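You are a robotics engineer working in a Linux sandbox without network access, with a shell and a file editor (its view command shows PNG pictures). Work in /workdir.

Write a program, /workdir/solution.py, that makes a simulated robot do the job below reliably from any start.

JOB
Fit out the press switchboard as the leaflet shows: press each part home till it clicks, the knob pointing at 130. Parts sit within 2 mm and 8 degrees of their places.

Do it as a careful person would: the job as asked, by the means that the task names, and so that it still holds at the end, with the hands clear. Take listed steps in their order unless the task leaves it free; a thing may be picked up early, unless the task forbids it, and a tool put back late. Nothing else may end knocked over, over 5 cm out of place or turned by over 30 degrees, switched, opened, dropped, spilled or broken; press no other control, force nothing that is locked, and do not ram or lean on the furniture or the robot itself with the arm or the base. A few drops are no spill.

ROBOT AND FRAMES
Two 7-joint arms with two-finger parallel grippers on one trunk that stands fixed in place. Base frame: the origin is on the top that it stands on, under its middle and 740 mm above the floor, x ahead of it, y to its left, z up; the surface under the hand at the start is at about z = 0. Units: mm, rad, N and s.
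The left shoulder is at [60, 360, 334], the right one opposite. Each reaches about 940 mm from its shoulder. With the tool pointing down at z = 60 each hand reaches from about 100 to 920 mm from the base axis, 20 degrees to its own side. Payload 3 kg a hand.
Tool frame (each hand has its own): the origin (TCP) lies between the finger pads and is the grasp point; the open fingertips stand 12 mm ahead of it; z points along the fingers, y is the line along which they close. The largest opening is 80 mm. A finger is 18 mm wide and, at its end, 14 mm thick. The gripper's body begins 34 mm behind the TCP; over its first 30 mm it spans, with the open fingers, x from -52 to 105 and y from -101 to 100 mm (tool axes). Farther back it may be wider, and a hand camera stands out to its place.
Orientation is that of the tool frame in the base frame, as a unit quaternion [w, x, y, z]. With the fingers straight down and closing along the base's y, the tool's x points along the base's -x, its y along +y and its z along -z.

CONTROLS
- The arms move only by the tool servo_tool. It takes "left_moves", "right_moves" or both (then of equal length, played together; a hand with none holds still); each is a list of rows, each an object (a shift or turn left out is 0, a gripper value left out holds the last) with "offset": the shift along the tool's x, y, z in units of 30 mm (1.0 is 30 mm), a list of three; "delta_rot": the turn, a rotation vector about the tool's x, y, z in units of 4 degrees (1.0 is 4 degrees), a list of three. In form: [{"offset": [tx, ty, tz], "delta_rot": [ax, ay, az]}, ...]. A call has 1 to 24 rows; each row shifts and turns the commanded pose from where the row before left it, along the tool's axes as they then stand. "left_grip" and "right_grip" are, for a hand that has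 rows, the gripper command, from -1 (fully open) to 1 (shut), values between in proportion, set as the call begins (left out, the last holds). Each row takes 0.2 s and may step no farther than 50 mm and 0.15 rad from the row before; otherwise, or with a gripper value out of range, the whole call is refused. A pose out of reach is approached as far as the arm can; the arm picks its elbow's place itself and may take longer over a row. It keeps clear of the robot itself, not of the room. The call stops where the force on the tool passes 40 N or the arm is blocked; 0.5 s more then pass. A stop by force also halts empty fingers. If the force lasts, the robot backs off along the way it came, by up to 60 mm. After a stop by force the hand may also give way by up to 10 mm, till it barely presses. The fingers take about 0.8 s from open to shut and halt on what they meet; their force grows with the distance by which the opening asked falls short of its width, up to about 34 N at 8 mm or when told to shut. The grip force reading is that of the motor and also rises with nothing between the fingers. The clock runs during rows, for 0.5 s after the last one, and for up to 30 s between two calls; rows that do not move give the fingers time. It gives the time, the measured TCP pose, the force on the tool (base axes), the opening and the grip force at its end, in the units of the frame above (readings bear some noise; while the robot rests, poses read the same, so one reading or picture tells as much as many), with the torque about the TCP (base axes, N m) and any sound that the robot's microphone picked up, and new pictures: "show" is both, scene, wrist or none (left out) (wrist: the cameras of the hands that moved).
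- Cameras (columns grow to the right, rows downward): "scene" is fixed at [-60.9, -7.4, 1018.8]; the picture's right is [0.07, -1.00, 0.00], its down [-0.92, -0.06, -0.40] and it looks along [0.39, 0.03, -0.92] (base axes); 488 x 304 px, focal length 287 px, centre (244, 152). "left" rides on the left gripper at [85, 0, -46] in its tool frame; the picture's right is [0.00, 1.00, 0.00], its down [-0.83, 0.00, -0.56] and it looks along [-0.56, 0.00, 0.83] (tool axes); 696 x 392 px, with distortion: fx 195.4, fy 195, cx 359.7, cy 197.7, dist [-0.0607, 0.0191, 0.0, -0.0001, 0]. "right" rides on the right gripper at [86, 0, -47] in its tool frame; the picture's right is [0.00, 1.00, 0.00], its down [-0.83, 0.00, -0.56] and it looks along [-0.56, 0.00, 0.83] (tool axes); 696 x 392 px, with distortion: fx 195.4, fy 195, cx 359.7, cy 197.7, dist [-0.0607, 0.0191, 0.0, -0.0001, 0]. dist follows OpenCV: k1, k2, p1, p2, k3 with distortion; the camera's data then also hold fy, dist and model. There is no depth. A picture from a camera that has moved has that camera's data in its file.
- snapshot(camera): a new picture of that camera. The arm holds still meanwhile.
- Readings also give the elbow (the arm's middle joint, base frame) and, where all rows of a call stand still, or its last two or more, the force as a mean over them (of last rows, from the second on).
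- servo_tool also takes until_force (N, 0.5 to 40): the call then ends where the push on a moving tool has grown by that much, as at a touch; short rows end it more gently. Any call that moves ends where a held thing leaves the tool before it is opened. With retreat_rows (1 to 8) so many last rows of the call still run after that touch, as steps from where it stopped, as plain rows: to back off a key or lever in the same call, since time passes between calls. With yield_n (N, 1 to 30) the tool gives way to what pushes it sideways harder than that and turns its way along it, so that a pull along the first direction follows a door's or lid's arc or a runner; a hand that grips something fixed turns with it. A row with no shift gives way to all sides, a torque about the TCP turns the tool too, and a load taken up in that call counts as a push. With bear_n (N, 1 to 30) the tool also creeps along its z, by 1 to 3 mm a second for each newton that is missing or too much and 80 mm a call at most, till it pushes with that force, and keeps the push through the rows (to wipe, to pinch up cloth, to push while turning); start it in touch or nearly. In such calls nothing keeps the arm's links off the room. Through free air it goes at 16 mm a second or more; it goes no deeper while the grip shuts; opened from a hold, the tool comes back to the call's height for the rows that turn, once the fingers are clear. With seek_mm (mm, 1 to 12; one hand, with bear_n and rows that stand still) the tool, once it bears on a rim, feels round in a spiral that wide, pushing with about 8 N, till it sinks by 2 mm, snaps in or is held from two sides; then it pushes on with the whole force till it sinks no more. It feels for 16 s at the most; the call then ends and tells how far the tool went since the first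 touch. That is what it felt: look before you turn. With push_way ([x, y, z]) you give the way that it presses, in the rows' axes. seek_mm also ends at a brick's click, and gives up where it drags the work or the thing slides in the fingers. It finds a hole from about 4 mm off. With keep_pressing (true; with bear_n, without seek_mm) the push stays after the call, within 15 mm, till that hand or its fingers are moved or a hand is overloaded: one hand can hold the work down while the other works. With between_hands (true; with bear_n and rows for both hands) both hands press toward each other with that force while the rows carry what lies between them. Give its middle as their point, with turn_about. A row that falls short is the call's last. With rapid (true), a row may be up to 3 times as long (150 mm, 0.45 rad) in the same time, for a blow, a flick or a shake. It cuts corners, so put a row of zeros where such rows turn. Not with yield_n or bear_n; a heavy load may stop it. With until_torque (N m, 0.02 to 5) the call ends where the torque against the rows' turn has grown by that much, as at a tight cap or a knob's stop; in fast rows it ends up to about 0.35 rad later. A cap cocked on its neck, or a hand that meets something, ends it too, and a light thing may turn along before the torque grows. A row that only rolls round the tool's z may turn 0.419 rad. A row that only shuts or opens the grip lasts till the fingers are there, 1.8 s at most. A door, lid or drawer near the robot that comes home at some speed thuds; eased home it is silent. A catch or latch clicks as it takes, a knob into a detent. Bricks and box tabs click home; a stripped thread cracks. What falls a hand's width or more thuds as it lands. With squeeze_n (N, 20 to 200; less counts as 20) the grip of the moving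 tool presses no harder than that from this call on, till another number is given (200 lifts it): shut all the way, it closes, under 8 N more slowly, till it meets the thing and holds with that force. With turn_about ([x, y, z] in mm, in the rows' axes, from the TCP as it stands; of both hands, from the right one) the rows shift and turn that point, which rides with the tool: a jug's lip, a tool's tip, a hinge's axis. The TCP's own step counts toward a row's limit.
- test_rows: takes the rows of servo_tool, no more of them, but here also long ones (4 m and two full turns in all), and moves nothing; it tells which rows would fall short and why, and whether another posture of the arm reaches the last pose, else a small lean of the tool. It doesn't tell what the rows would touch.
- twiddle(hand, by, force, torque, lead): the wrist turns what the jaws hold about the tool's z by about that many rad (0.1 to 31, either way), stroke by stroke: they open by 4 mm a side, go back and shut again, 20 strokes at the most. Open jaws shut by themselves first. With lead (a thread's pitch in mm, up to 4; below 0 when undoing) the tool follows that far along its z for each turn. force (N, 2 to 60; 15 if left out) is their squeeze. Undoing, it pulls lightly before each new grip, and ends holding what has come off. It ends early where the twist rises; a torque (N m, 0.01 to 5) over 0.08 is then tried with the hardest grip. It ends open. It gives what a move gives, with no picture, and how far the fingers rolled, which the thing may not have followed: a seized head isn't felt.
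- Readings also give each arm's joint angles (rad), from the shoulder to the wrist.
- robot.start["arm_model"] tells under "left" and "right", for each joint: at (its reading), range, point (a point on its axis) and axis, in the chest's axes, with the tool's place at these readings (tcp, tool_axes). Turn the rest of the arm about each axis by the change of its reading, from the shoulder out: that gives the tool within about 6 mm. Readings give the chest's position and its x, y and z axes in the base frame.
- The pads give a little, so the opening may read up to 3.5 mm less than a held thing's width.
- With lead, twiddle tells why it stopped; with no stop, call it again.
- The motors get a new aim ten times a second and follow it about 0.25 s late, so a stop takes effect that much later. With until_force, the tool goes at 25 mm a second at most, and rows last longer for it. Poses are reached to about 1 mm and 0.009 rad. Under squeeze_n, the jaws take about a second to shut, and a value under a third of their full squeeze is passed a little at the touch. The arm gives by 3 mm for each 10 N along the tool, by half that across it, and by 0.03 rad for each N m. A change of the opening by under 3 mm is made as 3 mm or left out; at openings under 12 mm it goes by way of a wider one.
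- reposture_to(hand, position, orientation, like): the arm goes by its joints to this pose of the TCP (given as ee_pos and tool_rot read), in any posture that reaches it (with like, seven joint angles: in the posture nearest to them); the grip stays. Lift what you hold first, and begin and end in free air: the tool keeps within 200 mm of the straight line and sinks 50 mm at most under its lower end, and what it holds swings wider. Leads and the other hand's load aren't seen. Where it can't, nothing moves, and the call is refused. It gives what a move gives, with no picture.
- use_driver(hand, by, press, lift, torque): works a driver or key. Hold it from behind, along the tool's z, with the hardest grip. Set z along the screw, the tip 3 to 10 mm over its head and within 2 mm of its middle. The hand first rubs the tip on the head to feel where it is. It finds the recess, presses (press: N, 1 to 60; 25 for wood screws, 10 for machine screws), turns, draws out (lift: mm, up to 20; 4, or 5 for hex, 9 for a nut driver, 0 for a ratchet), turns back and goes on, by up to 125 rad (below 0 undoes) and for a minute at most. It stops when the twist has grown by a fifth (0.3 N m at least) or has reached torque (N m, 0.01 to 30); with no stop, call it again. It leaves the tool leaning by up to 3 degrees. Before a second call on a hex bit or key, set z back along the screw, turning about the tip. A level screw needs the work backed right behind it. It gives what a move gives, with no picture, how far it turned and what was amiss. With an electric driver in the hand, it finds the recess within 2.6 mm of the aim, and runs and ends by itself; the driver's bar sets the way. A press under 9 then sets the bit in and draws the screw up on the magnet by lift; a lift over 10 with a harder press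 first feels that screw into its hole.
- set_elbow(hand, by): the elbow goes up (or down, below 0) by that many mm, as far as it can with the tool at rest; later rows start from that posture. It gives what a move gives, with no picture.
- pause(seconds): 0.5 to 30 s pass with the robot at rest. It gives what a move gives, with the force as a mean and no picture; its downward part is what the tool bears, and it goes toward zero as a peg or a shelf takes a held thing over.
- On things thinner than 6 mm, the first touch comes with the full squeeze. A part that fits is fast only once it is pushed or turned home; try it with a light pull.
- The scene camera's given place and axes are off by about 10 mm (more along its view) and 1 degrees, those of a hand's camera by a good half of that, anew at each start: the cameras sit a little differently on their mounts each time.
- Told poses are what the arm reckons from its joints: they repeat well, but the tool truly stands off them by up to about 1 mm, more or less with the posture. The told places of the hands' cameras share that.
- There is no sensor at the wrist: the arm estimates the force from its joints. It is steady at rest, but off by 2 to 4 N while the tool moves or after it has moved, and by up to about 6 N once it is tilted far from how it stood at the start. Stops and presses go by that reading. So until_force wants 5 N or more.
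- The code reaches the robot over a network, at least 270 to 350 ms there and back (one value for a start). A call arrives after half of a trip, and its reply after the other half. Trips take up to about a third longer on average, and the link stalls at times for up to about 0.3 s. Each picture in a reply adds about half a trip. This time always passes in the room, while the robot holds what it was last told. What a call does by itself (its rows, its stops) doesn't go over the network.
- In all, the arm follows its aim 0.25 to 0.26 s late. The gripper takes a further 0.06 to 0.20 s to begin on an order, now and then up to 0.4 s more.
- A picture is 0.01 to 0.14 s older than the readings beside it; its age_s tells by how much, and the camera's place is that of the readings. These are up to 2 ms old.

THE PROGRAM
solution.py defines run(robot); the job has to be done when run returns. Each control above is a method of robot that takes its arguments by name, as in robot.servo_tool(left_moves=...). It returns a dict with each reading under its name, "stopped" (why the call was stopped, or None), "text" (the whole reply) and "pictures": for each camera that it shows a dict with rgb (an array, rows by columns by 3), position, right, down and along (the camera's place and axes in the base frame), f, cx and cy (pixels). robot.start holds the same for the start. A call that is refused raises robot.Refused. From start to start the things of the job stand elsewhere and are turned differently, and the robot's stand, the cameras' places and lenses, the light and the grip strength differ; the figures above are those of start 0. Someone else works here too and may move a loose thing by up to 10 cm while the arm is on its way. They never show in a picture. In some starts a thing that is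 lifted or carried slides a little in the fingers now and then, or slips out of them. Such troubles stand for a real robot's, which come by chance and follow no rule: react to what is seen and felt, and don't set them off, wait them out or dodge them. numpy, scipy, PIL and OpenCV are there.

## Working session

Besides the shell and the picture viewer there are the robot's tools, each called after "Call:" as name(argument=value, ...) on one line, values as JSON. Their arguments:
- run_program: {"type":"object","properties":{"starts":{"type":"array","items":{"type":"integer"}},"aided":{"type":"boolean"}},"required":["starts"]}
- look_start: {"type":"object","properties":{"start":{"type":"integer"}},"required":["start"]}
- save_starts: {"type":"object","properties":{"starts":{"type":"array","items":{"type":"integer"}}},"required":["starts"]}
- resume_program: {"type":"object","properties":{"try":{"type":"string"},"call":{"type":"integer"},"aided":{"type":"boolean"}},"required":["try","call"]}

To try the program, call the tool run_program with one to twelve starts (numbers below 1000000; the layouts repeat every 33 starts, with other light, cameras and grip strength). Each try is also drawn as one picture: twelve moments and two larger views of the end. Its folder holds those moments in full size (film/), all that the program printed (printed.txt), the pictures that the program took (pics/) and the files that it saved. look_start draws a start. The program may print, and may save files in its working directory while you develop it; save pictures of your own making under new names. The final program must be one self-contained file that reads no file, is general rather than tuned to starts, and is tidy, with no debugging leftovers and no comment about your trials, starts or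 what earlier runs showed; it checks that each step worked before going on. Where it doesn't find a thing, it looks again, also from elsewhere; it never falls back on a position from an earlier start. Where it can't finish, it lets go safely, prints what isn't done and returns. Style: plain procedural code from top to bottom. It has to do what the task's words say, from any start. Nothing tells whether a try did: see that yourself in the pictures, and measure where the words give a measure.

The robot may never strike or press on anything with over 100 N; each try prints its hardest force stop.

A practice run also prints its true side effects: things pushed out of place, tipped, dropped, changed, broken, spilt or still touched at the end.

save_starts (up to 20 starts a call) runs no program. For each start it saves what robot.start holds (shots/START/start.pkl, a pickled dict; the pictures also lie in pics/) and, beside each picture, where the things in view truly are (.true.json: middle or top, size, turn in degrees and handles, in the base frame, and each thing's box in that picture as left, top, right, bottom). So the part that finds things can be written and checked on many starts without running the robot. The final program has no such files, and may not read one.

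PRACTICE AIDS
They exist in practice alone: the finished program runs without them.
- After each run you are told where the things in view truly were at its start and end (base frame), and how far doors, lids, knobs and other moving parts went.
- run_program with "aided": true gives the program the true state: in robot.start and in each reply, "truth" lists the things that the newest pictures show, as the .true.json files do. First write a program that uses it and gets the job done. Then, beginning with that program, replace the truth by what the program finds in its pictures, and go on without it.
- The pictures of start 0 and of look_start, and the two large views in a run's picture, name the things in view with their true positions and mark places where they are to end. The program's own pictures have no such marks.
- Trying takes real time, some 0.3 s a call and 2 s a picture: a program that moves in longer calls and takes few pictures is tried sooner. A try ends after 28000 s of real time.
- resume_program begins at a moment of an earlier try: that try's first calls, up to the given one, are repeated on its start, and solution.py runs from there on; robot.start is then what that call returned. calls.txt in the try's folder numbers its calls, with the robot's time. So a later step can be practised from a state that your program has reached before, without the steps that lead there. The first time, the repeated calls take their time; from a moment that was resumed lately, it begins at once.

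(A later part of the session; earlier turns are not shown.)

```bash
cd /workdir; cat dev/p6_task.py
```

```text
# ---------------------------------------------------------------- looking round

# Where the left camera is held and what it is turned to, in the switchboard's frame; mirrored for the right one.
BOARD_VIEWS = [((-40, 250, 300), (-20, 220, 0)), ((0, 130, 220), (20, 10, 60)), ((-110, 0, 220), (10, 0, 60)),
               ((90, 20, 230), (20, 20, 60)), ((0, -120, 230), (20, 0, 60)), ((120, 120, 220), (20, 30, 60)),
               ((-110, 150, 240), (0, 40, 60)), ((20, 100, 300), (0, 70, 60))]
SEARCH_VIEWS = [[((-40, 300, 300), (-40, 290, 0)), ((-140, 110, 280), (-100, 130, 0))],
                [((60, 370, 250), (40, 380, 0)), ((-170, 350, 250), (-170, 350, 0)), ((70, 150, 260), (80, 130, 0)),
                 ((-50, 70, 270), (-10, 50, 60))],
                [((-60, 520, 330), (-60, 520, 0)), ((-220, 170, 330), (-250, 170, 0)),
                 ((120, 240, 300), (200, 220, 0))]]
WIDE_SEARCH = (20, 14, 10, 7, 5, 3, 2)


def view_from(job, hand, joints, tool):
    """A view from a pose of the tool, with the fingers out of the way; None if the hand can't get there."""
    if not travel(job, hand, joints, tool):
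        return None
    if opening(job, hand) < 60:
        set_opening(job, hand, 80)
    return take_view(job, hand)


def look(job, hand, eye, target):
    """A view from a place toward a target; None if the hand can't get there."""
    ways = viewpoints(job, hand, np.array(eye, float), target, airspace(job))[:3]
    return next(filter(None, (view_from(job, hand, joints, tool) for _, joints, tool in ways)), None)


def look_on_board(job, hand, side, eye, target):
    mirror = [1, 1 if side == "left" else -1, 1]
    return look(job, hand, *carry(job["board"], np.array([eye, target]) * mirror))


def calibrate(job, hand, views):
    """Fit the hand camera's mount and the switchboard's pose to views all round it; the pose, or None."""
    level = pose(job["board"][:3, 3] * [1, 1, 0], about(2, turn_vector(job["board"][:3, :3])[2]))
    ground, good, places = [(UNDERLAY + [TABLE], level)], [], []
    for view in itertools.chain(list(views), (look_on_board(job, hand, hand, *ends) for ends in BOARD_VIEWS)):
        if view:
            views += [view] * all(view is not known for known in views)
            fits = [fit(job, [view], SWITCHBOARD, shifted(level, way * view["told"][:3, 2]), ground, WIDE_SEARCH)
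                    for way in (-12, 0, 12)]
            board, share, _ = max(fits, key=lambda result: result[2])
            good, places = (good + [view], places + [board[:3, 3]]) if share > 0.35 else (good, places)
            if len(good) == 6:
                break
    while len(good) > 2:
        system = np.vstack([np.hstack([np.eye(3), -view["told"][:3, :3]]) for view in good])
        ties = np.diag([0, 0, 0.3, 0.05, 0.05, 0.03])
        both = np.linalg.solve(system.T @ system + ties ** 2, system.T @ np.concatenate(places))
        misses = np.linalg.norm((system @ both).reshape(-1, 3) - places, axis=1)
        if misses.max() < 4:
            job["mount"][hand] = pose(both[3:])
            board, share, _ = fit(job, good, SWITCHBOARD, pose(both[:3], level[:3, :3]), ground, (7, 5, 3, 2, 2),
                                  np.diag([20, 20, 2, 0.003, 0.003, 0.1]), level, calibrate=True)
            log(job, "calibrated", hand, len(good), "%.2f" % share, misses, board[:3, 3], job["mount"][hand][:3, 3])  # DEV
            return board if share > 0.3 else None
        del good[misses.argmax()], places[misses.argmax()]
    return None


def find_board(job):
    """Find the switchboard and bring both hands' reckoning into line with it; False if it isn't found."""
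    for hand, y in (("right", -220), ("left", 150), ("right", -480), ("left", 400), ("right", -50)):
        job["board"], job["mount"][hand] = None, pose()
        views = list(filter(None, [look(job, hand, [300, y, 450], [365, y, 0])]))
        board, match = spot_board(job, views[0]) if views else (None, 0)
        if match > 0.5:
            job["board"] = board
            job["board"] = calibrate(job, hand, views)
        if job["board"] is not None:
            break
    else:
        return False
    hand, more = other(hand), []
    board = calibrate(job, hand, more)
    if board is None:
        job["hands"] = [other(hand)]
    else:
        shift = job["shift"][hand] = job["board"][:3, 3] - board[:3, 3]
        job["aim"][hand] = shifted(job["aim"][hand], shift)
        views += [{**view, "told": shifted(view["told"], shift), "tool": shifted(view["tool"], shift)} for view in more]
    job["first views"] = views
    return True


def close_ups(job, place):
    """Views of a place from different sides, one after the other, by the hand that gets round it more easily."""
    blocks, bench, choices = airspace(job), bench_of(job), []
    for hand in job["hands"]:
        ways = []
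        for angle in np.arange(8) * np.pi / 4:
            for slope, distance in ((0.6, 160), (0.35, 200)):
                back = about(2, angle) @ about(1, slope) @ UP
                hidden = cast(bench, place + back * distance, -back[None])[0][0] < distance - 25
                found = [] if hidden else viewpoints(job, hand, place + back * distance, place, blocks)
                if found:
                    ways.append((found[0][0] + 4 * (0.6 - slope), angle, *found[0][1:]))
                    break
        order = []
        while ways:
            costs = [way[0] + 8 * max([np.cos(way[1] - taken[1]) for taken in order] + [0]) for way in ways]
            order.append(ways.pop(np.argmin(costs)))
        cost = sum(way[0] for way in order[:3]) + 6 * max(0, 4 - len(order)) + 3 * is_parked(job, hand)
        choices.append((cost, hand, order))
    _, hand, order = min(choices, key=lambda choice: choice[0])
    return filter(None, (view_from(job, hand, joints, tool) for _, _, joints, tool in order))


def measure(job, part, place, guess=None):
    """Take the part's exact pose from close views of a place; False if it isn't there."""
    views = []
    for view in close_ups(job, place):
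        views.append(view)
        coloured = part["kind"] != "fuse" or not on_panel(job["board"], place)
        if len(views) == 1 and guess is None and coloured and not touching_planes(job, views, part, place):
            break
        if len(views) >= (3 if coloured and part["kind"] != "knob" else 4):
            at, share = pose_from_views(job, views, part, place, guess)
            log(job, "measured", part["kind"], view["hand"], "%.2f" % share, at is not None and (carry(inverse(job["board"]), middle_of(part["kind"], at)), -at[2, :3], job["dev"]))  # DEV
            if share > 0.27:
                lowest = min(carry(at, HULLS[part["kind"]]["points"]), key=lambda point: point[2])
                sunk = ground_under(job["board"], lowest) - lowest[2]
                part["pose"] = shifted(at, UP * sunk * (0 < sunk < 5))
                return True
            if share < 0.15 or len(views) > 4:
                break
    return False


def search_views(job, stage):
    views = []
    for side in sorted(HANDS, key=lambda hand: is_parked(job, hand)):
        for places in SEARCH_VIEWS[stage]:
            views += [look_on_board(job, side, side, *places) or look_on_board(job, other(side), side, *places)]
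    return list(filter(None, views))


def find_parts(job, needed):
    """Measure every loose part whose pose isn't known, looking farther and farther for those of the needed kind."""
    views, tried = job.pop("first views", []), {kind: [] for kind in SHAPES}
    for part in job["parts"]:
        if part["pose"] is None and part["guess"] is not None:
            measure(job, part, middle_of(part["kind"], part["guess"]), part["guess"])
        part["guess"] = None
    for stage in range(len(SEARCH_VIEWS) + 1):
        lost = [part for part in job["parts"] if part["pose"] is None]
        if not lost or (stage > 1 and all(part["kind"] != needed for part in lost)):
            return
        if stage < len(SEARCH_VIEWS) and (stage or not views):
            views += search_views(job, stage)
        elif stage:
            views, tried = search_views(job, 0) + search_views(job, 1), {kind: [] for kind in SHAPES}
        for part in lost:
            seen = sightings(job, views, part)
            if stage and part["kind"] == "fuse":
                seen += line_sightings(job, views, part)
            places = [place for score, place in best_apart(seen) if score > 0.06
                      and all(np.linalg.norm(place - old) > 15 for old in tried[part["kind"]])]
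            log(job, "sightings", part["kind"], [carry(inverse(job["board"]), place)[:2] for place in places[:2 + stage]])  # DEV
            for place in places[:2 + stage]:
                if measure(job, part, place):
                    break
                tried[part["kind"]].append(place)


def forget(part, guess):
    part["pose"], part["guess"] = None, guess


def still_there(job, view, part):
    """The part's pose as a new view shows it; None if the view shows that it has been moved."""
    at, share, evidence = fit(job, [view], SHAPES[part["kind"]], part["pose"], scenery(job, part), (4, 2, 2),
                              np.diag([1.5, 1.5, 0.3, 0.005, 0.005, 0.02]))
    log(job, "  still", part["kind"], "%.2f %.0f" % (share, evidence), brief(at, part["pose"]))  # DEV
    if (share < 0.2 and evidence < -8) or gap(at, part["pose"])[0] > 5:
        return None
    return at if share > 0.25 else part["pose"]


# ---------------------------------------------------------------- handling the parts

def reach(job, hand, tool, height, posture):
    """Bring the tool to a height over a pose, in a posture from which it can go straight down to it."""
    above = shifted(tool, height * UP)
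    if np.all(np.less(gap(job["aim"][hand], above), (40, 0.25))):
        if move(job, hand, above, 10, until_force=15) and in_reach(job, hand, tool):
            return True
    for near, pull in ((posture, 3), (joints_of(job, hand), 0.5), (PARKED, 0.25)):
        joints = best_posture(hand, [above, tool], obstacles(job), near, pull)[0]
        if joints is None or let_slip(job, hand):
            return False
        if travel(job, hand, joints, above) and in_reach(job, hand, shifted(tool, -1.5 * UP)):
            return True
    return False


def settle(job, hand, goal):
    """Take out what is left of the tool's distance from a goal."""
    miss = goal[:3, 3] - measured(job, hand)[:3, 3]
    if 0.35 < np.linalg.norm(miss) < 4:
        move(job, hand, shifted(job["aim"][hand], miss))


def rise(job, hand, height):
    """Lift the tool; where the arm can't go straight up, on a slant away from its foot."""
    start = job["aim"][hand]
    away = unit((start[:3, 3] - SHOULDER[hand]) * [1, 1, 0])
    for slant in (0, 0, 0.2, 0.5):
        move(job, hand, shifted(start, height * (UP + slant * away)), 15)
        if measured(job, hand)[2, 3] > start[2, 3] + height - 15:
            return
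        log(job, "rise failed", hand, job["now"]["stopped"], brief(measured(job, hand), start))  # DEV


def nothing_moved(job, hand, part, place):
    """Look once more at a part and its neighbours; those that have been moved are forgotten."""
    view = take_view(job, hand)
    near = [thing for thing in loose_parts(job) if np.linalg.norm(thing["pose"][:3, 3] - place) < 200]
    for thing, at in [(thing, still_there(job, view, thing)) for thing in near]:
        if at is None and not thing["doubted"]:
            forget(thing, thing["pose"])
        elif at is not None and thing is part:
            part["pose"] = at
        thing["doubted"] = at is None
    return all(thing["pose"] is not None for thing in near)


def work_loose(job, hand, tool):
    """Draw up a part that sticks, for as long as it creeps, by a pull too light to lift what it sticks in."""
    pull, heights = 13 if on_panel(job["board"], tool[:3, 3]) else 21, []
    while len(heights) < 8 or heights[-1] > heights[-8] + 0.5:
        hold_still(job, hand, 6, bear_n=pull, push_way=tool[2, :3].tolist())
        job["aim"][hand] = measured(job, hand)
        heights.append(job["aim"][hand][2, 3] - tool[2, 3])
        if heights[-1] > 14:
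            break
    log(job, "  worked loose", np.array(heights), job["now"][hand + "_force"], opening(job, hand))  # DEV


def grip(job, hand, tool, grasp):
    """Shut the jaws on a part and lift it; False, and the jaws open again, if it isn't between them or stays stuck."""
    settle(job, hand, tool)
    set_opening(job, hand, 0)
    log(job, "  gripped", opening(job, hand), grasp["width"], job["now"][hand + "_force"])  # DEV
    if abs(opening(job, hand) - grasp["width"]) < 3 + 0.12 * grasp["width"]:
        move(job, hand, shifted(tool, 14 * UP), 7, until_force=12)
        log(job, "  lifted", brief(measured(job, hand), tool), job["now"]["stopped"], job["now"][hand + "_force"])  # DEV
        job["held"][hand] = grasp["width"]
        if measured(job, hand)[2, 3] < tool[2, 3] + 10 and not let_slip(job, hand):
            work_loose(job, hand, tool)
        if measured(job, hand)[2, 3] > tool[2, 3] + 10 and job["now"][hand + "_force"][2] > -10:
            return True
        job["held"][hand] = None
        move(job, hand, tool, 5, until_force=8)
    set_opening(job, hand, grasp["spread"])
    return False


def shove(job, hand, tool, shift):
    """Push gently along a shift and draw back a little; False if the part wouldn't slide."""
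    move(job, hand, shifted(tool, shift), 5, until_force=8)
    log(job, "  shoved", brief(measured(job, hand), tool), job["now"]["stopped"], job["now"][hand + "_force"])  # DEV
    gone = gap(measured(job, hand), tool)[0]
    move(job, hand, shifted(job["aim"][hand], -min(gone, 6) * unit(shift)))
    return gone > 15


def begin_leg(job, part, leg):
    """Take or push a part as planned, unless it or a neighbour has been moved; the hand ends up in the air."""
    hand, tool, before, done = leg["hand"], leg["pick"], part["pose"], False
    set_opening(job, hand, leg["grasp"]["spread"] if "grasp" in leg else 0)
    if reach(job, hand, tool, LIFT, leg["postures"][0]):
        if not nothing_moved(job, hand, part, tool[:3, 3]):
            return
        tool = part["pose"] @ inverse(before) @ tool
        forget(part, part["pose"])
        if move(job, hand, shifted(tool, 40 * UP), until_force=15) or not job["now"]["stopped"]:
            move(job, hand, tool, 8, until_force=15)
        log(job, "  at pick", brief(measured(job, hand), tool), job["now"]["stopped"], job["now"][hand + "_force"])  # DEV
        if gap(measured(job, hand), tool)[0] < 3:
            done = grip(job, hand, tool, leg["grasp"]) if "grasp" in leg else shove(job, hand, tool, leg["shift"])
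        if done and "shift" in leg:
            forget(part, leg["target"])
        rise(job, hand, tool[2, 3] + LIFT - job["aim"][hand][2, 3])
    part["misses"] = 0 if done else part["misses"] + 1
    job["failed"] += [(hand, tool)] * (not done)


def has_slid(job, view, part, grasp):
    """Whether a view shows that the held part no longer sits in the hand as it was taken."""
    at, axes = view["tool"] @ inverse(grasp), view["tool"][:3, :3]
    spread = np.kron(np.eye(2), axes) * [1, 0.8, 1, 0.005, 0.01, 0.005]
    fits = [fit(job, [view], SHAPES[part["kind"]], shifted(at, axes @ shift), scenery(job, part), (3, 2, 2), spread, at)
            for shift in lattice((-1.5, 1.5), [0], (-1.5, 1.5))]
    _, share, evidence = max(fits, key=lambda result: result[2])
    log(job, "  in hand", "%.2f %.0f" % (share, evidence), "SLID" * bool(share < 0.25 and evidence < -8))  # DEV
    return share < 0.25 and evidence < -8


def board_in(job, view, part, grasp):
    """The switchboard's pose as a view shows it; if it has been shifted on the bench, that is taken over."""
    known = job["board"]
    held = SHAPES[part["kind"]], view["tool"] @ inverse(grasp)
    others = [(UNDERLAY + [TABLE], known), held] + scenery(job, part)[1:]
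    near = fit(job, [view], SWITCHBOARD, known, others, (3, 2, 2), np.diag([0.7, 0.7, 0.4, 0.001, 0.001, 0.003]))
    far = fit(job, [view], SWITCHBOARD, known, others, WIDE_SEARCH, np.diag([20, 20, 0.3, 0.001, 0.001, 0.1]))
    log(job, "  board", "%.2f" % near[1], brief(near[0], known), "far %.2f" % far[1], brief(far[0], known), "MOVED" * bool(far[1] > max(0.3, near[1] + 0.1)))  # DEV
    if far[1] > max(0.3, near[1] + 0.1):
        job["board"] = far[0]
        for thing in job["parts"]:
            thing["pose"] = far[0] @ inverse(known) @ thing["pose"] if thing["seated"] else thing["pose"]
        return far[0]
    return near[0] if near[1] > 0.3 else known


def clicked(job):
    return any(word in sound for sound in job["heard"] for word in ("snap", "click"))


def knob_seen(job, hand, part, at, shifts):
    """The knob's pose near a given one, with its pointer as a new view shows it; None if it isn't made out."""
    view = take_view(job, hand)
    spread = np.kron(np.eye(2), at[:3, :3]) * [1, 1, 1, 0.02, 0.02, 0.3]
    body = max((fit(job, [view], SHAPES["knob"][:3], shifted(at, shift), scenery(job, part), (3, 2, 2), spread)
                for shift in shifts), key=lambda result: result[2])[0]
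    fits = [fit(job, [view], SHAPES["knob"], start, scenery(job, part), (2, 2, 2), spread)
            for start in (at, pointer_turned(job, [view], at), pointer_turned(job, [view], body))]
    found, share, _ = max(fits, key=lambda result: result[2])
    log(job, "  pointer", [(round(r[2]), round(np.degrees(turn_vector((inverse(at) @ r[0])[:3, :3]))[2], 1)) for r in fits], brief(found, at), "%.2f" % share)  # DEV
    return found if share > 0.27 else None


def aim_pointer(job, part, hand, grasp, above):
    """Turn the held knob till it is seen to lie as at a pose above its seat; the grasp is corrected."""
    for _ in range(3):
        tool = measured(job, hand)
        at = tool @ inverse(grasp["tool"])
        seen = knob_seen(job, hand, part, at, lattice((-4, 0, 4), [0], (-4, 0, 4)) @ tool[:3, :3].T)
        if seen is None:
            return
        grasp["tool"] = inverse(seen) @ tool
        move(job, hand, above @ grasp["tool"], 10, until_force=15)
        if gap(at, seen)[1] < 0.05:
            return


def feel_in(job, part, hand, grasp, target, width):
    """Feel the held part into its socket, searching so many mm wide; how far it then stands above its seat."""
    above = shifted(target, (19 if part["kind"] == "cover" else 14) * UP)
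    move(job, hand, above @ grasp["tool"], 10, until_force=15)
    if part["kind"] == "knob":
        aim_pointer(job, part, hand, grasp, above)
    tool = target @ grasp["tool"]
    settle(job, hand, above @ grasp["tool"])
    log(job, "  at lead", brief(measured(job, hand), above @ grasp["tool"]), job["now"]["stopped"])  # DEV
    force = 8 if part["kind"] == "knob" else 12
    hold_still(job, hand, 10, bear_n=force, seek_mm=width, push_way=(-tool[2, :3]).tolist())
    job["aim"][hand] = measured(job, hand)
    log(job, "  pushed", brief(measured(job, hand), tool), job["heard"], job["now"]["stopped"], job["now"]["text"][-330:].replace("\n", " / "))  # DEV
    return (measured(job, hand)[:3, 3] - tool[:3, 3])[2]


def come_over(job, part):
    """Bring closed fingertips over a part that stands in its socket; the hand and its pose in touch, or None."""
    top = carry(part["pose"], [0, 0, HULLS[part["kind"]]["points"][:, 2].max() + 12])
    tools = np.array([pose(top, about(2, yaw) @ about(0, np.pi)) for yaw in np.arange(24) * np.pi / 12])
    blocks = obstacles(job, part)
    room = tightness(tools, 0, 0, blocks)
    ways = [(hand, tool, cost, *best_posture(hand, [shifted(tool, HOVER * UP), tool], blocks, joints_of(job, hand)))
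            for hand in job["hands"] for tool, cost in zip(tools, room) if np.isfinite(cost)]
    ways = [way for way in ways if way[3] is not None]
    for _ in range(5 if ways else 0):
        hand, tool, _, joints, _ = min(ways, key=lambda way: way[2] + way[4] + 4 * failures(job, *way[:2]))
        set_opening(job, hand, 0)
        if reach(job, hand, tool, HOVER, joints):
            return hand, tool
        job["failed"].append((hand, tool))
    return None


def press_home(job, part):
    """Press on the top of a part till it clicks, provided that it is felt there and, if the knob, points right."""
    hand, tool = come_over(job, part) or (None, None)
    if hand and part["kind"] == "knob":
        seen = knob_seen(job, hand, part, part["pose"], [2 * UP, 5 * UP])
        if seen is not None and abs(turn_vector((inverse(part["pose"]) @ seen)[:3, :3])[2]) > 0.075:
            return
    if hand:
        if move(job, hand, shifted(tool, 11 * UP), 10, until_force=15):
            move(job, hand, shifted(tool, -4 * UP), 1, until_force=6)
        log(job, "  touched", brief(measured(job, hand), tool), job["heard"], job["now"]["stopped"], job["now"][hand + "_force"])  # DEV
        for force in (18, 30):
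            if not clicked(job) and -2 < (measured(job, hand) - tool)[2, 3] < 10:
                hold_still(job, hand, 8, bear_n=force, yield_n=3)
                job["aim"][hand] = measured(job, hand)
        log(job, "  pressed", brief(measured(job, hand), tool), job["heard"], job["now"]["stopped"], job["now"][hand + "_force"])  # DEV
        rise(job, hand, HOVER + 20)


def let_go(job, hand, spread, height):
    set_opening(job, hand, spread)
    job["held"][hand] = None
    rise(job, hand, height)


def lay_down(job, part, hand, grasp, tool):
    """Lower the held part toward a tool pose till it touches, and let go of it."""
    if move(job, hand, shifted(tool, 35 * UP), 15, until_force=15):
        move(job, hand, shifted(tool, 0.5 * UP), 6, until_force=10)
    log(job, "  laid", brief(measured(job, hand), tool), job["now"]["stopped"])  # DEV
    forget(part, tool @ inverse(grasp["tool"]))
    let_go(job, hand, grasp["spread"], LIFT)


def seat_part(job, part, hand, grasp, seat):
    """Put the part that is held over its socket in, let go and press it home; False if it didn't go in."""
    seat = inverse(job["board"]) @ seat
    for width in (4, 7):
        view = take_view(job, hand)
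        if has_slid(job, view, part, grasp["tool"]):
            return False
        job["heard"].clear()
        target = board_in(job, view, part, grasp["tool"]) @ seat
        proud = feel_in(job, part, hand, grasp, target, width)
        if let_slip(job, hand):
            return False
        if clicked(job) or proud < (4.5 if part["kind"] == "knob" else 7.5):
            let_go(job, hand, grasp["width"] + 8, HOVER + 20)
            part["pose"] = target
            if not clicked(job):
                press_home(job, part)
            part["seated"] = clicked(job)
            if not part["seated"]:
                forget(part, shifted(target, proud * UP))
            return True
        rise(job, hand, HOVER - proud)
    return False


def deliver(job, part, leg):
    """Carry the held part to its target, and seat it or lay it down there; plan anew where that fails."""
    hand, grasp, first, may_seat = leg["hand"], leg["grasp"].copy(), leg, True
    for _ in range(5):
        tool = leg["target"] @ grasp["tool"]
        if not reach(job, hand, tool, HOVER if leg["seated"] else LIFT, leg["postures"][1]):
            job["failed"] += [(hand, tool)] * (not let_slip(job, hand))
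        elif not leg["seated"]:
            return lay_down(job, part, hand, grasp, tool)
        elif seat_part(job, part, hand, grasp, leg["target"]):
            return
        else:
            may_seat = False
        if let_slip(job, hand):
            break
        grasp["cost"], grasp["pick"] = 0, first["pick"]
        held = {**part, "pose": measured(job, hand) @ inverse(grasp["tool"])}
        leg = plan_leg(job, held, np.array([grasp]), [hand], may_seat)
        log(job, "replan", describe(job, leg))  # DEV
        if not leg:
            break
    back = not let_slip(job, hand) and reach(job, hand, first["pick"], LIFT, first["postures"][0])
    here = measured(job, hand)
    below = shifted(here, (ground_under(job["board"], here[:3, 3]) - here[2, 3]) * UP)
    log(job, "gave up", part["kind"], opening(job, hand), back, measured(job, hand)[:3, 3], job["heard"], job["now"]["stopped"])  # DEV
    if let_slip(job, hand):
        job["held"][hand] = None
        forget(part, shifted(below, 12 * UP) @ inverse(grasp["tool"]))
        rise(job, hand, max(0, 140 - here[2, 3]))
    else:
        lay_down(job, part, hand, grasp, first["pick"] if back else below)


def empty_hands(job):
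    """Set down whatever is held, right where it is, and lift both hands clear."""
    for hand in HANDS:
        here = job["aim"][hand] = measured(job, hand)
        if job["held"][hand]:
            move(job, hand, shifted(here, (ground_under(job["board"], here[:3, 3]) - here[2, 3]) * UP), until_force=10)
            let_go(job, hand, min(80, job["held"][hand] + 12), LIFT)
        elif here[2, 3] < 120:
            rise(job, hand, LIFT)


def make_a_move(job, kind):
    """Find the loose parts and move the one that is next; False if there is no move to make or it broke off."""
    try:
        find_parts(job, kind)
        part, leg = next_leg(job, kind)
        if leg:
            begin_leg(job, part, leg)
            if job["held"][leg["hand"]]:
                deliver(job, part, leg)
        return bool(leg)
    except (job["robot"].Refused, ValueError) as trouble:
        print("A move broke off:", trouble)
        log(job, "Traceback", __import__("traceback").format_exc())  # DEV
        empty_hands(job)
        return False


def fit_part(job, kind):
    """Get a part of this kind into its seat; True once it has clicked home. When stuck, all is measured anew."""
    waiting, job["reserved"], tries = [part for part in job["parts"] if not part["seated"]], [], 24
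    while tries > 0 and not any(part["seated"] for part in waiting):
        tries -= 1
        if not make_a_move(job, kind):
            log(job, "stuck", kind)  # DEV
            tries -= 5
            for part in loose_parts(job):
                forget(part, part["pose"])
    return any(part["seated"] for part in waiting)


def start_job(robot):
    """All that the program knows and keeps track of."""
    job = {"robot": robot, "now": robot.start, "heard": [], "failed": [], "board": None, "to do": list(SEATS),
           "hands": HANDS, "held": dict.fromkeys(HANDS), "shift": dict.fromkeys(HANDS, np.zeros(3)),
           "mount": dict.fromkeys(HANDS, pose()), "aim": {}, "camera to tool": {},
           "parts": [{"kind": kind, "pose": None, "guess": None, "doubted": False, "misses": 0, "seated": False}
                     for kind, _ in SEATS]}
    for hand in HANDS:
        job["aim"][hand] = measured(job, hand)
        job["camera to tool"][hand] = inverse(told_camera(robot.start["pictures"][hand])) @ job["aim"][hand]
    return job


def run(robot):
    job = start_job(robot)
    for hand in HANDS:
        x, y, _ = job["aim"][hand][:3, 3]
        if x > 420:
            move(job, hand, pose([420, y + 0.35 * (SHOULDER[hand][1] - y), 370], job["aim"][hand][:3, :3]), 30)
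    to_do = job["to do"]
    if find_board(job):
        while to_do and fit_part(job, to_do[0][0]):
            to_do.pop(0)
    for hand in HANDS:
        park(job, hand)
    print("Not done: " + ", ".join(kind for kind, _ in to_do) if to_do else "All parts have clicked home.")
```

```bash
cd /workdir; sed -n 260,308p dev/p4_vision.py
```

```text
            tones -= np.median(tones[rows, columns] - [TONES[colour] for colour in colours[plain]], axis=0)
        curves = [np.vstack([np.linspace(a, b, 25) for a, b in zip(way, way[1:])]) for way in HUES.values()]
        cells = lattice(np.arange(150), np.arange(150)) / 50 - 1.5
        table = np.argmin([cKDTree(curve).query(cells)[0] for curve in curves], axis=0).reshape(150, 150)
        index = np.clip(np.round((tones[..., 1:] + 1.5) * 50), 0, 149).astype(int)
        view["hue"], view["brightness"] = table[index[..., 0], index[..., 1]], tones[..., 0]
        view["hue"][(view["hue"] == list(HUES).index("cloth")) & (view["brightness"] > 1.5)] = list(HUES).index("blue")
    return np.isin(view["hue"], [list(HUES).index(hue) for hue in hues])


def patches(job, view, part, hues):
    """The pixels of each patch of some hues that no known thing explains."""
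    darkest, brightest = {"fuse": (1.3, 3), "knob": (0, 1.7)}.get(part["kind"], (0, 3))
    mask = hue_mask(job, view, hues) & (view["brightness"] > darkest) & (view["brightness"] < brightest)
    mask = cv2.morphologyEx(mask.astype(np.uint8), cv2.MORPH_OPEN, np.ones((3, 3), np.uint8))
    pixels = np.argwhere(mask)[:, ::-1]
    colours, places = seen_at(job, view, pixels, scenery(job, part))
    known = np.isin(colours, ["hand", "label", *hues, *(colour for hue in hues for colour in TAKEN_FOR.get(hue, ()))])
    if part["kind"] == "knob":
        darker = cv2.morphologyEx(cv2.medianBlur(view["brightness"], 5), cv2.MORPH_BLACKHAT, np.ones((55, 55)))
        light = np.isin(colours, ("panel", "white")) & (places[:, 2] > PANEL_TOP - 1)
        known &= (colours != "brown") & ~(light & (darker[pixels[:, 1], pixels[:, 0]] > 0.22))
    known |= np.any(np.abs(places[:, :2] - [-10, 0]) > [340, 620], axis=1)
    mask[pixels[known, 1], pixels[known, 0]] = 0
    pixels = pixels[~known]
    labels = cv2.connectedComponents(cv2.dilate(mask, np.ones((3, 3), np.uint8)))[1][pixels[:, 1], pixels[:, 0]]
    return [pixels[labels == label] for label in np.nonzero(np.bincount(labels) > 14)[0]]


def best_apart(places):
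    """Of some (score, place), those with no better one close by, best first."""
    found = []
    for score, place in sorted(places, key=lambda entry: -entry[0]):
        found += [(score, place)] * all(np.linalg.norm(place - better) > 32 for _, better in found)
    return found


def sightings(job, views, part):
    """Places where the views agree on something of the part's colour and size, each with a score, best first."""
    hue, height, area = LOOKS[part["kind"]]
    found = []
    for number, view in enumerate(views):
        camera = camera_of(job, view)
        for pixels, raised in itertools.product(patches(job, view, part, [hue]), (False, True)):
            ray, right, down = rays_through(view, camera, pixels.mean(0) + [[0, 0], [1, 0], [0, 1]])
            distance = (camera[2, 3] - height - 50 * raised) / max(-ray[2], 0.05)
            pixel_area = np.linalg.norm(np.cross(right - ray, down - ray)) * distance ** 2
            misfit = np.log(len(pixels) * pixel_area / area) / 0.6
            filled = len(pixels) / (np.pi * cv2.minEnclosingCircle(pixels.astype(np.float32))[1] ** 2)
```

```bash
cd /workdir; cat dev/p5_plan.py
```

```text
# ---------------------------------------------------------------- choosing grips

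# Where a part can be taken: the axis along which the jaws close and two corners of what lies between them.
LAMP_GRIPS = [(1, (-4, -10.7, 0), (4, 10.7, 14)), (2, (-4.5, -4.5, -11), (4.5, 4.5, 18))]
GRIPS = {"fuse": [(0, (-22, -6.5, 8), (22, 6.5, 25)), (0, (-30, -11, 0), (30, 11, 8)),
                  (1, (-20, -7.2, 8), (20, 7.2, 25)), (1, (-28, -12, 0), (28, 12, 8)),
                  (2, (-12, -6.5, 0), (12, 6.5, 26))],
         "relay": [(0, (-18, -13, 2), (18, 13, 40)), (1, (-16, -15, 2), (16, 15, 40))]
         + [(2, (x - 4, y - 4, -11), (x + 4, y + 4, 42)) for x, y in RELAY_PINS],
         "timer": [(0, (-22, -20, 2), (22, 20, 54)), (1, (-20, -22, 2), (20, 22, 54))]
         + [(2, (x - 4, y - 4, -11), (x + 4, y + 4, 56)) for x, y in TIMER_PINS],
         "red lamp": LAMP_GRIPS, "green lamp": LAMP_GRIPS,
         "knob": [(1, (-4, -16, 0), (4, 16, 16)), (2, (-10, -10, 0), (10, 10, 20))],
         "cover": [(0, (-14.5, -29, 0), (14.5, 29, 22)), (1, (-14, -29.5, 0), (14, 29.5, 22))]}
# A grasp: the tool's pose in the part's frame and at the pick, the width held, the opening that clears the whole
# part, and a number shared by the grasps that differ by a shift alone.
GRASP = np.dtype([("tool", float, (4, 4)), ("pick", float, (4, 4)), ("width", float), ("spread", float),
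                  ("cost", float), ("family", int)])
FLOOR = [block([-500, -500, -50], [500, 500, 0])]
LIFT, HOVER = 85.0, 45.0


@functools.cache
def grasp_table(kind):
    """All ways to hold a part; they cost less the more of the pads bears on it and the nearer to its middle."""
    cells, points, found = lattice(np.arange(-8.5, 9), [0], np.arange(-8.5, 9)), HULLS[kind]["points"], []
    for axis, low, high in GRIPS[kind]:
        middle, half, face = np.add(low, high) / 2, np.subtract(high, low) / 2, np.arange(3) != axis
        closing, across = np.eye(3)[axis], np.eye(3)[face]
        centres = middle + lattice(*(np.linspace(-h - 3, h + 3, 11 + 2 * (h > 6)) for h in half[face])) @ across
        in_the_way = [shape["points"] for shape in SHAPES[kind]
                      if np.abs(shape["points"][:, axis] - middle[axis]).max() > half[axis] + 2]
        spread = min(80, 2 * np.abs(points[:, axis] - middle[axis]).max() + 11)
        for lean, roll in itertools.product(np.radians(np.arange(0, 360, 4)), (1, -1)):
            ahead = [np.sin(lean), -np.cos(lean)] @ across
            rot = np.column_stack([np.cross(roll * closing, ahead), roll * closing, ahead])
            spots = centres[:, None] + cells @ rot.T
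            touch = np.all(np.abs(spots - middle) < half, axis=2)
            area = np.maximum(touch.sum(1), 1)
            off = (spots * touch[..., None]).sum(1) / area[:, None] - SHAPES[kind][0]["middle"]
            good = (area > 58) & ((centres - 3 * ahead) @ ahead - (points @ ahead).min() < 28)
            for solid_points in in_the_way:
                over = (spots > solid_points.min(0) - 1.5) & (spots < solid_points.max(0) + 1.5)
                good &= ~over[..., face].all(2).any(1)
            grasps = np.zeros(good.sum(), GRASP)
            grasps["tool"] = pose(rot=rot)
            grasps["tool"][:, :3, 3] = centres[good] - 3 * ahead
            grasps["cost"] = (110 / area + np.abs(off) @ (face / [6, 6, 30]))[good] + (axis == 2)
            grasps["width"], grasps["spread"], grasps["family"] = 2 * half[axis], spread, len(found)
            found.append(grasps)
    return np.concatenate(found)


def tightness(tools, widths, spreads, blocks):
    """How little room the hand has at each of some tool poses; infinite where it might touch something."""
    costs, widths, spreads = np.broadcast_arrays(np.full(len(tools), np.inf), widths, spreads)
    downward = (tools[:, 2, 2] < -0.15) & (np.abs(tools[:, 2, 1]) < 0.55) & off_feet(tools)
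    for width, spread in set(zip(widths[downward], spreads[downward])):
        which = np.nonzero(downward & (widths == width) & (spreads == spread))[0]
        shut, body = hand_points(width)
        fingers = np.vstack([shut, hand_points(spread)[0]])
        costs[which] = 0
        for points, least, enough, weight in ((fingers[::19], 1.3, 2, 0), (body[::13], 4, 5, 0),
                                              (fingers, 1.3, 4, 1), (body, 4, 14, 1)):
            if len(which):
                placed = points @ tools[which, :3, :3].transpose(0, 2, 1) + tools[which, None, :3, 3]
                room = clearance(placed, blocks, far=enough)
                costs[which] += np.where(room > least, weight * ((enough - room) / (enough - least)) ** 2, np.inf)
                which = which[room > least]
    return costs


def cheapest(grasps, extra):
    """The grasps that remain possible once a cost is added to each, the cheapest first."""
    grasps = grasps[np.isfinite(extra)]
    grasps["cost"] += extra[np.isfinite(extra)]
    return grasps[np.argsort(grasps["cost"])]


def distinct(grasps):
    return grasps[np.sort(np.unique(grasps["family"], return_index=True)[1])]


def pickings(kind, at, blocks):
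    """The grasps that can take a part where it lies. Round parts are taken from any side, and jaws that would
    have to close on a slant may also close on the level."""
    spins = [0.0]
    if kind in ROUND:
        spins = np.arctan2(-at[2, 1], -at[2, 0]) + np.arange(6 if abs(at[2, 2]) > 0.7 else 1) * np.pi / 6
    found, middle = [], middle_of(kind, at)
    for spin, axis in itertools.product(spins, range(3)):
        frame, table = at @ pose(rot=about(2, spin)), grasp_table(kind)
        closing = frame[:3, axis]
        slant = np.arcsin(np.clip(closing[2], -1, 1))
        for righted in ([] if abs(slant) > 0.62 else [0] if abs(slant) < 0.1 else [0, 1]):
            stance = nudged(frame, np.append([0, 0, 0], righted * slant * unit(np.cross(UP, closing))), middle)
            downward = table["tool"][:, :3, 2] @ stance[2, :3] < -0.15
            grasps = table[(np.abs(table["tool"][:, axis, 1]) > 0.5) & downward]
            grasps["pick"], grasps["tool"] = stance @ grasps["tool"], pose(rot=about(2, spin)) @ grasps["tool"]
            grasps["family"] += 10000 * len(found)
            grasps["cost"] += 2 * righted
            found.append(grasps)
    grasps = np.concatenate(found)
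    return cheapest(grasps, tightness(grasps["pick"], grasps["width"], grasps["spread"], blocks))


def puttings(grasps, target, blocks, seated):
    """Those of some grasps that can also let go of the part at a target; upright ones cost less."""
    tools = target @ grasps["tool"]
    spreads = grasps["width"] + 8 if seated else grasps["spread"]
    lean = (1 + tools[:, 2, 2]) * (3 if seated else 1)
    return cheapest(grasps, tightness(tools, grasps["width"], spreads, blocks) + lean)


def failures(job, hand, tool):
    """How often a hand has already failed at about this tool pose."""
    return sum(arm == hand and np.all(np.less(gap(at, tool), (15, 0.3))) for arm, at in job["failed"])


def ways_down(job, hand, tool, height, blocks):
    """The postures from which an arm can come down on a tool pose from a height, and how hard that is in each."""
    key = hand, height, *(tool[:3] * [20, 20, 20, 0.1]).round().ravel()
    if key not in job["ways"]:
        joints, costs = rated_postures(hand, [shifted(tool, height * UP), tool], blocks)
        easy = costs < costs.min(initial=np.inf) + 5
        job["ways"][key] = joints[easy], costs[easy] / 2 + 4 * failures(job, hand, tool)
    return job["ways"][key]


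def easiest_leg(job, legs, blocks, hands, seated, worst=np.inf):
    """Of some (cost, grasp, pick, target), the one that an arm does most easily; None if there is none below worst."""
    best = None
    for (cost, grasp, pick, target), hand in itertools.product(sorted(legs, key=lambda leg: leg[0]), hands):
        if cost >= worst:
            break
        ends, end_costs = ways_down(job, hand, target @ grasp["tool"], HOVER if seated else LIFT, blocks)
        if cost + end_costs.min(initial=np.inf) >= worst:
            continue
        starts, start_costs = (ends, np.zeros(len(ends))) if pick is None else ways_down(job, hand, pick, LIFT, blocks)
        sweeps = np.linalg.norm((starts[:, None] - ends) * [0.7, 1, 0.7, 1, 1, 1, 0.5], axis=2)
        costs = cost + start_costs[:, None] + end_costs + 0.8 * np.maximum(0, sweeps - 1.5)
        if costs.min(initial=np.inf) < worst:
            worst, (i, j) = costs.min(), np.unravel_index(costs.argmin(), costs.shape)
            best = {"hand": hand, "grasp": grasp, "pick": pick, "target": target, "postures": (starts[i], ends[j]),
                    "cost": worst, "seated": seated}
    return best


def seat_poses(job, kind):
    """The poses in which a part fits the next free seat of its kind."""
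    seat = next(seat for wanted, seat in job["to do"] if wanted == kind)
    count = {"fuse": 2, "cover": 2, "red lamp": 20, "green lamp": 20}.get(kind, 1)
    return [job["board"] @ pose(seat, about(2, 2 * np.pi * k / count)) for k in range(count)]


def seating_legs(job, kind, grasps, blocks):
    """The ways to seat a part in some grasps; the knob is best held so that the camera sees its pointer."""
    if kind == "knob":
        facing = unit((grasps["tool"] @ CAMERA)[:, :3, 3] - 20 * UP)[:, 2]
        grasps = cheapest(grasps, 10 * np.maximum(0, 0.6 - facing))
    return [(grasp["cost"], grasp, grasp["pick"], target) for target in seat_poses(job, kind)
            for grasp in distinct(puttings(grasps, target, blocks, True))]


def standing(blocks, ground=MAT_TOP):
    """The blocks that rise above some ground."""
    return [(frame, half) for frame, half in blocks if frame[2, 3] + np.abs(frame[2, :3]) @ half > ground + 5]


def free_spots(job, kind, blocks):
    """Roomy places on the mat or the bench, off the mat's edge and the arms' feet, some in easy reach of each arm."""
    places = lattice(np.arange(-240, 101, 20), np.arange(-440, 461, 20), [0])
    beyond = (np.abs(places[:, :2]) - [140, 380]).max(1)
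    places[:, 2] = MAT_TOP * (beyond < 0)
    places = carry(job["board"], places[np.abs(beyond) > HULLS[kind]["radius"] + 25 * (beyond > 0) + 5])
    room = clearance(places[:, None] + 10 * UP, standing(blocks) + job["reserved"], far=130)
    distances = [np.linalg.norm((places - SHOULDER[hand])[:, :2], axis=1) for hand in HANDS]
    usable, spots = (room > HULLS[kind]["radius"] + 10) & (np.minimum(*distances) > 245), []
    for distance in distances:
        merit = np.where(usable, room - np.maximum(0, np.abs(distance - 440) - 120), -np.inf)
        for _ in range(6):
            best = merit.argmax()
            if merit[best] > -300 and not any((places[best] == spot).all() for spot in spots):
                spots.append(places[best])
            merit[np.linalg.norm(places - places[best], axis=1) < 90] = -np.inf
    return spots


def carrying_cost(job, *places):
    """A cost for the length of a way, and more for its stretch over the switchboard."""
    way = carry(inverse(job["board"]), np.linspace(places[:-1], places[1:], 20))
    over = np.all(np.abs(way[..., :2]) < [115, 160], axis=2).mean(0)
    return np.linalg.norm(np.diff(places, axis=0), axis=1) @ (0.0007 + 0.003 * over)


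def layings(job, kind, grasps, way, down, blocks, hands):
    """For a part that is to rest on way instead of down: its pose on the floor, the pose to let go in, some grasps.

    Where the hand can't turn it all the way, it is left to tip over by the rest.
    """
    flat = laid(kind, np.eye(3), way, np.zeros(3), 0.0)
    for lowest in unit([way, way.round(), way + 0.2 * down, way + 0.4 * down]):
        release = laid(kind, flat[:3, :3], lowest, np.zeros(3), 0.0)
        found = (grasp for grasp in distinct(puttings(grasps, release, FLOOR, False))
                 if any((ways_down(job, hand, grasp["pick"], LIFT, blocks)[1] < 6).any() for hand in hands))
        found = [grasp for k, grasp in zip(range(37), found) if k in (0, 1, 2, 3, 6, 10, 16, 24, 36)]
        if found or way @ down < -0.5:
            break
    found = np.array(found, GRASP)
    found["cost"] += 5 * gap(flat, release)[1]
    return flat, release, found


def best_laying(job, part, grasps, blocks, hands, worst):
    """The leg that lays the part down where it is best taken to its seat from, or else on another face or spot."""
    kind, down = part["kind"], -part["pose"][2, :3]
    moves = np.array([pose(spot, about(2, yaw)) for spot in free_spots(job, kind, blocks)
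                      for yaw in np.arange(12) * np.pi / 6])
    here, seat = part["pose"][:3, 3], seat_poses(job, kind)[0][:3, 3]
    detours = np.array([carrying_cost(job, here, at[:3, 3], seat) for at in moves]) - carrying_cost(job, here, seat)
    options = []
    for way in rest_ways(kind, down):
        flat, release, firsts = layings(job, kind, grasps, way, down, blocks, hands)
        if not len(firsts):
            continue
        onward, seconds = seating_legs(job, kind, pickings(kind, flat, FLOOR), blocks), []
        for hand in job["hands"]:
            legs = [(cost, grasp, None, target) for cost, grasp, _, target in onward]
            for _ in range(3):
                leg = easiest_leg(job, legs, blocks, [hand], True)
                seconds += [leg] * bool(leg)
                legs = [other_leg for other_leg in legs if leg and other_leg[1]["family"] != leg["grasp"]["family"]]
        both = np.concatenate([firsts, np.array([leg["grasp"] for leg in seconds], GRASP)])
        tools = [release @ grasp["tool"] for grasp in firsts] + [flat @ leg["grasp"]["tool"] for leg in seconds]
        extra = np.array([tightness(moves @ tool, width, spread, blocks) - tightness(tool[None], width, spread, FLOOR)
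                          for tool, width, spread in zip(tools, both["width"], both["spread"])]).T
        extra[:, :len(firsts)] += detours[:, None]
        for at, costs in zip(moves, extra + both["cost"]):
            there = [(cost, grasp, grasp["pick"], at @ release) for cost, grasp in zip(costs, firsts)]
            onward = [(cost, leg["grasp"], at @ flat @ leg["grasp"]["tool"], leg["target"])
                      for cost, leg in zip(costs[len(firsts):], seconds)]
            stuck = 18 + 4 * (way @ down > 0.9)
            options.append((costs[:len(firsts)].min() + costs[len(firsts):].min(initial=stuck), there, onward, stuck))
    best, weighed = None, 0
    for least, there, onward, stuck in sorted(options, key=lambda option: option[0]):
        weighed += best is not None
        if least >= worst or (weighed > 150 and best["onward"]):
            break
        second = easiest_leg(job, onward, blocks, job["hands"], True, worst - min(leg[0] for leg in there))
        rest = second["cost"] if second else stuck
        first = easiest_leg(job, there, blocks, hands, False, worst - rest)
        if first:
            worst = first["cost"] + rest
            best = {**first, "cost": worst, "onward": second}
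    return best


def plan_leg(job, part, grasps=None, hands=None, may_seat=True):
    """What to do next with a part, or with one that a hand holds in a given grasp: seat it, or lay it down anew."""
    blocks, hands, job["ways"] = obstacles(job, part), hands or job["hands"], {}
    for give in (0, 20, 45):
        if grasps is None or not len(grasps):
            grasps = pickings(part["kind"], part["pose"], obstacles(job, part, give))
    due = may_seat and part["kind"] == job["to do"][0][0]
    direct = easiest_leg(job, seating_legs(job, part["kind"], grasps, blocks), blocks, hands, True) if due else None
    if cost_of(direct) < 7:
        return direct
    return best_laying(job, part, grasps, blocks, hands, cost_of(direct)) or direct


def slides(job, part, blocks):
    """The straight ways on which a part can slide, as (merit, shift): the roomier their end, the better.

    A round part would roll away if it fell over an edge.
    """
    points = np.vstack([carry(frame, half * lattice(*[np.linspace(-1, 1, 5)] * 3))
                        for frame, half in part_blocks(part["kind"], part["pose"])])
    middle, walls = middle_of(part["kind"], part["pose"]), standing(blocks, points[:, 2].min())
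    shifts = np.arange(0, 121, 8)[:, None] * about(2, np.arange(24) * np.pi / 12)[:, None, :, 0]
    room = clearance(points + shifts[:, :, None], walls)
    free = np.logical_and.accumulate(room > np.clip(room[:, :1] - 0.5, -3, 1), axis=1)
    shifts = shifts[:, 3::3][free[:, 3::3]]
    on_board = carry(inverse(job["board"]), middle + shifts)
    shifts = shifts[np.all(np.abs(on_board[:, :2] - [-60, 0]) < [230, 470], axis=1)]
    if not len(shifts):
        return []
    ends, ground = middle + shifts, ground_under(job["board"], middle)
    merits = clearance(ends[:, None], walls + job["reserved"], far=80) + np.minimum(to_feet(ends), 260)
    falls = [ground_under(job["board"], beyond) < ground - 5 for beyond in ends + 20 * unit(shifts)]
    merits -= 0.1 * np.linalg.norm(shifts, axis=1) + 200 * np.array(falls) * (part["kind"] in ROUND)
    return sorted(zip(merits, shifts), key=lambda slide: -slide[0])


def push_starts(part, way):
    """Tool poses just behind a part from which the closed fingers can push it one way, and their costs."""
    middle, points = middle_of(part["kind"], part["pose"]), carry(part["pose"], HULLS[part["kind"]]["points"])
    rows = lattice((0, 0.2, 0.45, 0.8), np.arange(8) * np.pi / 4, np.arange(12) * np.pi / 6, (3, 17), (0, -11, 11))
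    tilt, bearing, yaw, height, aside = rows[(rows[:, 0] > 0) | (rows[:, 1] == 0)].T
    heading = about(2, np.arctan2(way[1], way[0]))
    tools = np.tile(np.eye(4), (len(tilt), 1, 1))
    rots = tools[:, :3, :3] = heading @ about(2, bearing) @ about(1, tilt) @ about(2, yaw - bearing) @ about(0, np.pi)
    tools[:, :3, 3] = middle - 6 * rots[:, :, 2] + aside[:, None] * heading[:, 1] - 18 * way
    tools[:, 2, 3] = points[:, 2].min() + height - (rots[:, 2] @ hand_points(0)[0].T).min(1)
    own = part_blocks(part["kind"], part["pose"])
    touching = reached = ~np.isfinite(tightness(tools, 0, 0, own))
    for _ in range(13):
        tools[touching, :3, 3] -= 4 * way
        touching = touching.copy()
        touching[touching] = ~np.isfinite(tightness(tools[touching], 0, 0, own))
    costs = 4 * (1 - np.cos(tilt)) + np.abs(np.sin(2 * yaw)) + height / 8 + np.abs(aside) / 6
    return tools[reached & ~touching], costs[reached & ~touching]


def shoving(job, starts, costs, shift, blocks):
    """The easiest way to push along a shift from one of some tool poses; None if there is none."""
    for share in np.linspace(0, 1, int(np.linalg.norm(shift) / 16) + 2):
        tools = starts.copy()
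        tools[:, :3, 3] += share * shift
        extra = tightness(tools, 0, 0, blocks)
        starts, costs = starts[np.isfinite(extra)], (costs + extra / 3)[np.isfinite(extra)]
    best = None
    for k, hand in itertools.product(np.argsort(costs)[:100], job["hands"]):
        if costs[k] + 1 >= cost_of(best):
            break
        tools = [shifted(starts[k], by) for by in (LIFT * UP, 0, shift, shift + LIFT * UP)]
        joints, strains = rated_postures(hand, tools, blocks)
        cost = costs[k] + strains.min(initial=np.inf) / 2 + 4 * failures(job, hand, starts[k])
        if cost < cost_of(best):
            best = {"hand": hand, "pick": starts[k], "shift": shift, "postures": [joints[strains.argmin()]],
                    "cost": cost}
    return best


def plan_shove(job, part):
    """A push that leaves a part where it is easier to take; None if there is none."""
    blocks, kind, legs = obstacles(job, part), part["kind"], []
    starts = functools.cache(lambda way: push_starts(part, np.array(way)))
    lowest = carry(part["pose"], HULLS[kind]["points"])[:, 2].min()
    for merit, shift in slides(job, part, blocks)[:60]:
        leg = shoving(job, *starts(tuple(unit(shift).round(4))), shift, blocks)
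        if leg:
            ground = ground_under(job["board"], middle_of(kind, part["pose"]) + shift)
            end = shifted(part["pose"], shift + (ground - lowest) * UP)
            takes = [(grasp["cost"], grasp, None, end) for grasp in distinct(pickings(kind, end, blocks))]
            ease = min(15, cost_of(easiest_leg(job, takes, blocks, job["hands"], False, 15)))
            legs.append({**leg, "target": end, "cost": leg["cost"] + ease - merit / 15})
            log(job, "  slide", shift, "merit %.0f ease %.1f" % (merit, ease), describe(job, leg)) if job.get("talk") else 0  # DEV
        if len(legs) == 8:
            break
    return min(legs, key=cost_of, default=None)


def cost_of(leg):
    return leg["cost"] if leg else np.inf


def loose_parts(job):
    return [part for part in job["parts"] if part["pose"] is not None and not part["seated"]]


def in_the_way(job, part, worst):
    """The loose parts that block a much easier plan for a part; the room that this plan needs is kept free."""
    wish = plan_leg({**job, "parts": [thing for thing in job["parts"] if thing["seated"]]}, part)
    if cost_of(wish) + 3 >= worst:
        return []
    last = wish.get("onward") or wish
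    tools = np.array([wish["pick"], last["target"] @ last["grasp"]["tool"]])
    grasps = np.array([wish["grasp"], last["grasp"]], GRASP)
    job["reserved"] += [block([-52, -102, -116], [108, 102, 12], tool @ pose(40 * UP * k))
                        for tool in tools for k in (0, -1)]
    return [thing for thing in loose_parts(job) if thing is not part and
            tightness(tools, grasps["width"], grasps["spread"], part_blocks(thing["kind"], thing["pose"])).sum() > 1]


def leg_or_shove(job, part, leg):
    """A push in place of a leg, where there is none or the part has been missed twice running."""
    return leg if leg and part["misses"] % 3 < 2 else plan_shove(job, part) or leg


def next_leg(job, kind):
    """The part to move next, with its leg: one of this kind, or one that is in its way."""
    wanted = [part for part in loose_parts(job) if part["kind"] == kind]
    plans = sorted(((part, plan_leg(job, part)) for part in wanted),
                   key=lambda plan: cost_of(plan[1]) + 3 * plan[0]["misses"])
    log(job, "plans", kind, [describe(job, leg) for _, leg in plans])  # DEV
    least = min((cost_of(leg) for _, leg in plans), default=0)
    blockers = ((blocker, plan_leg(job, blocker)) for part in wanted if least > 9
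                for blocker in in_the_way(job, part, least))
    for part, leg in itertools.chain(blockers, plans):
        leg = leg_or_shove(job, part, leg)
        if part["kind"] != kind or (leg and "shift" in leg): log(job, "clearing", part["kind"], describe(job, leg))  # DEV
        if leg:
            return part, leg
    return None, None
```

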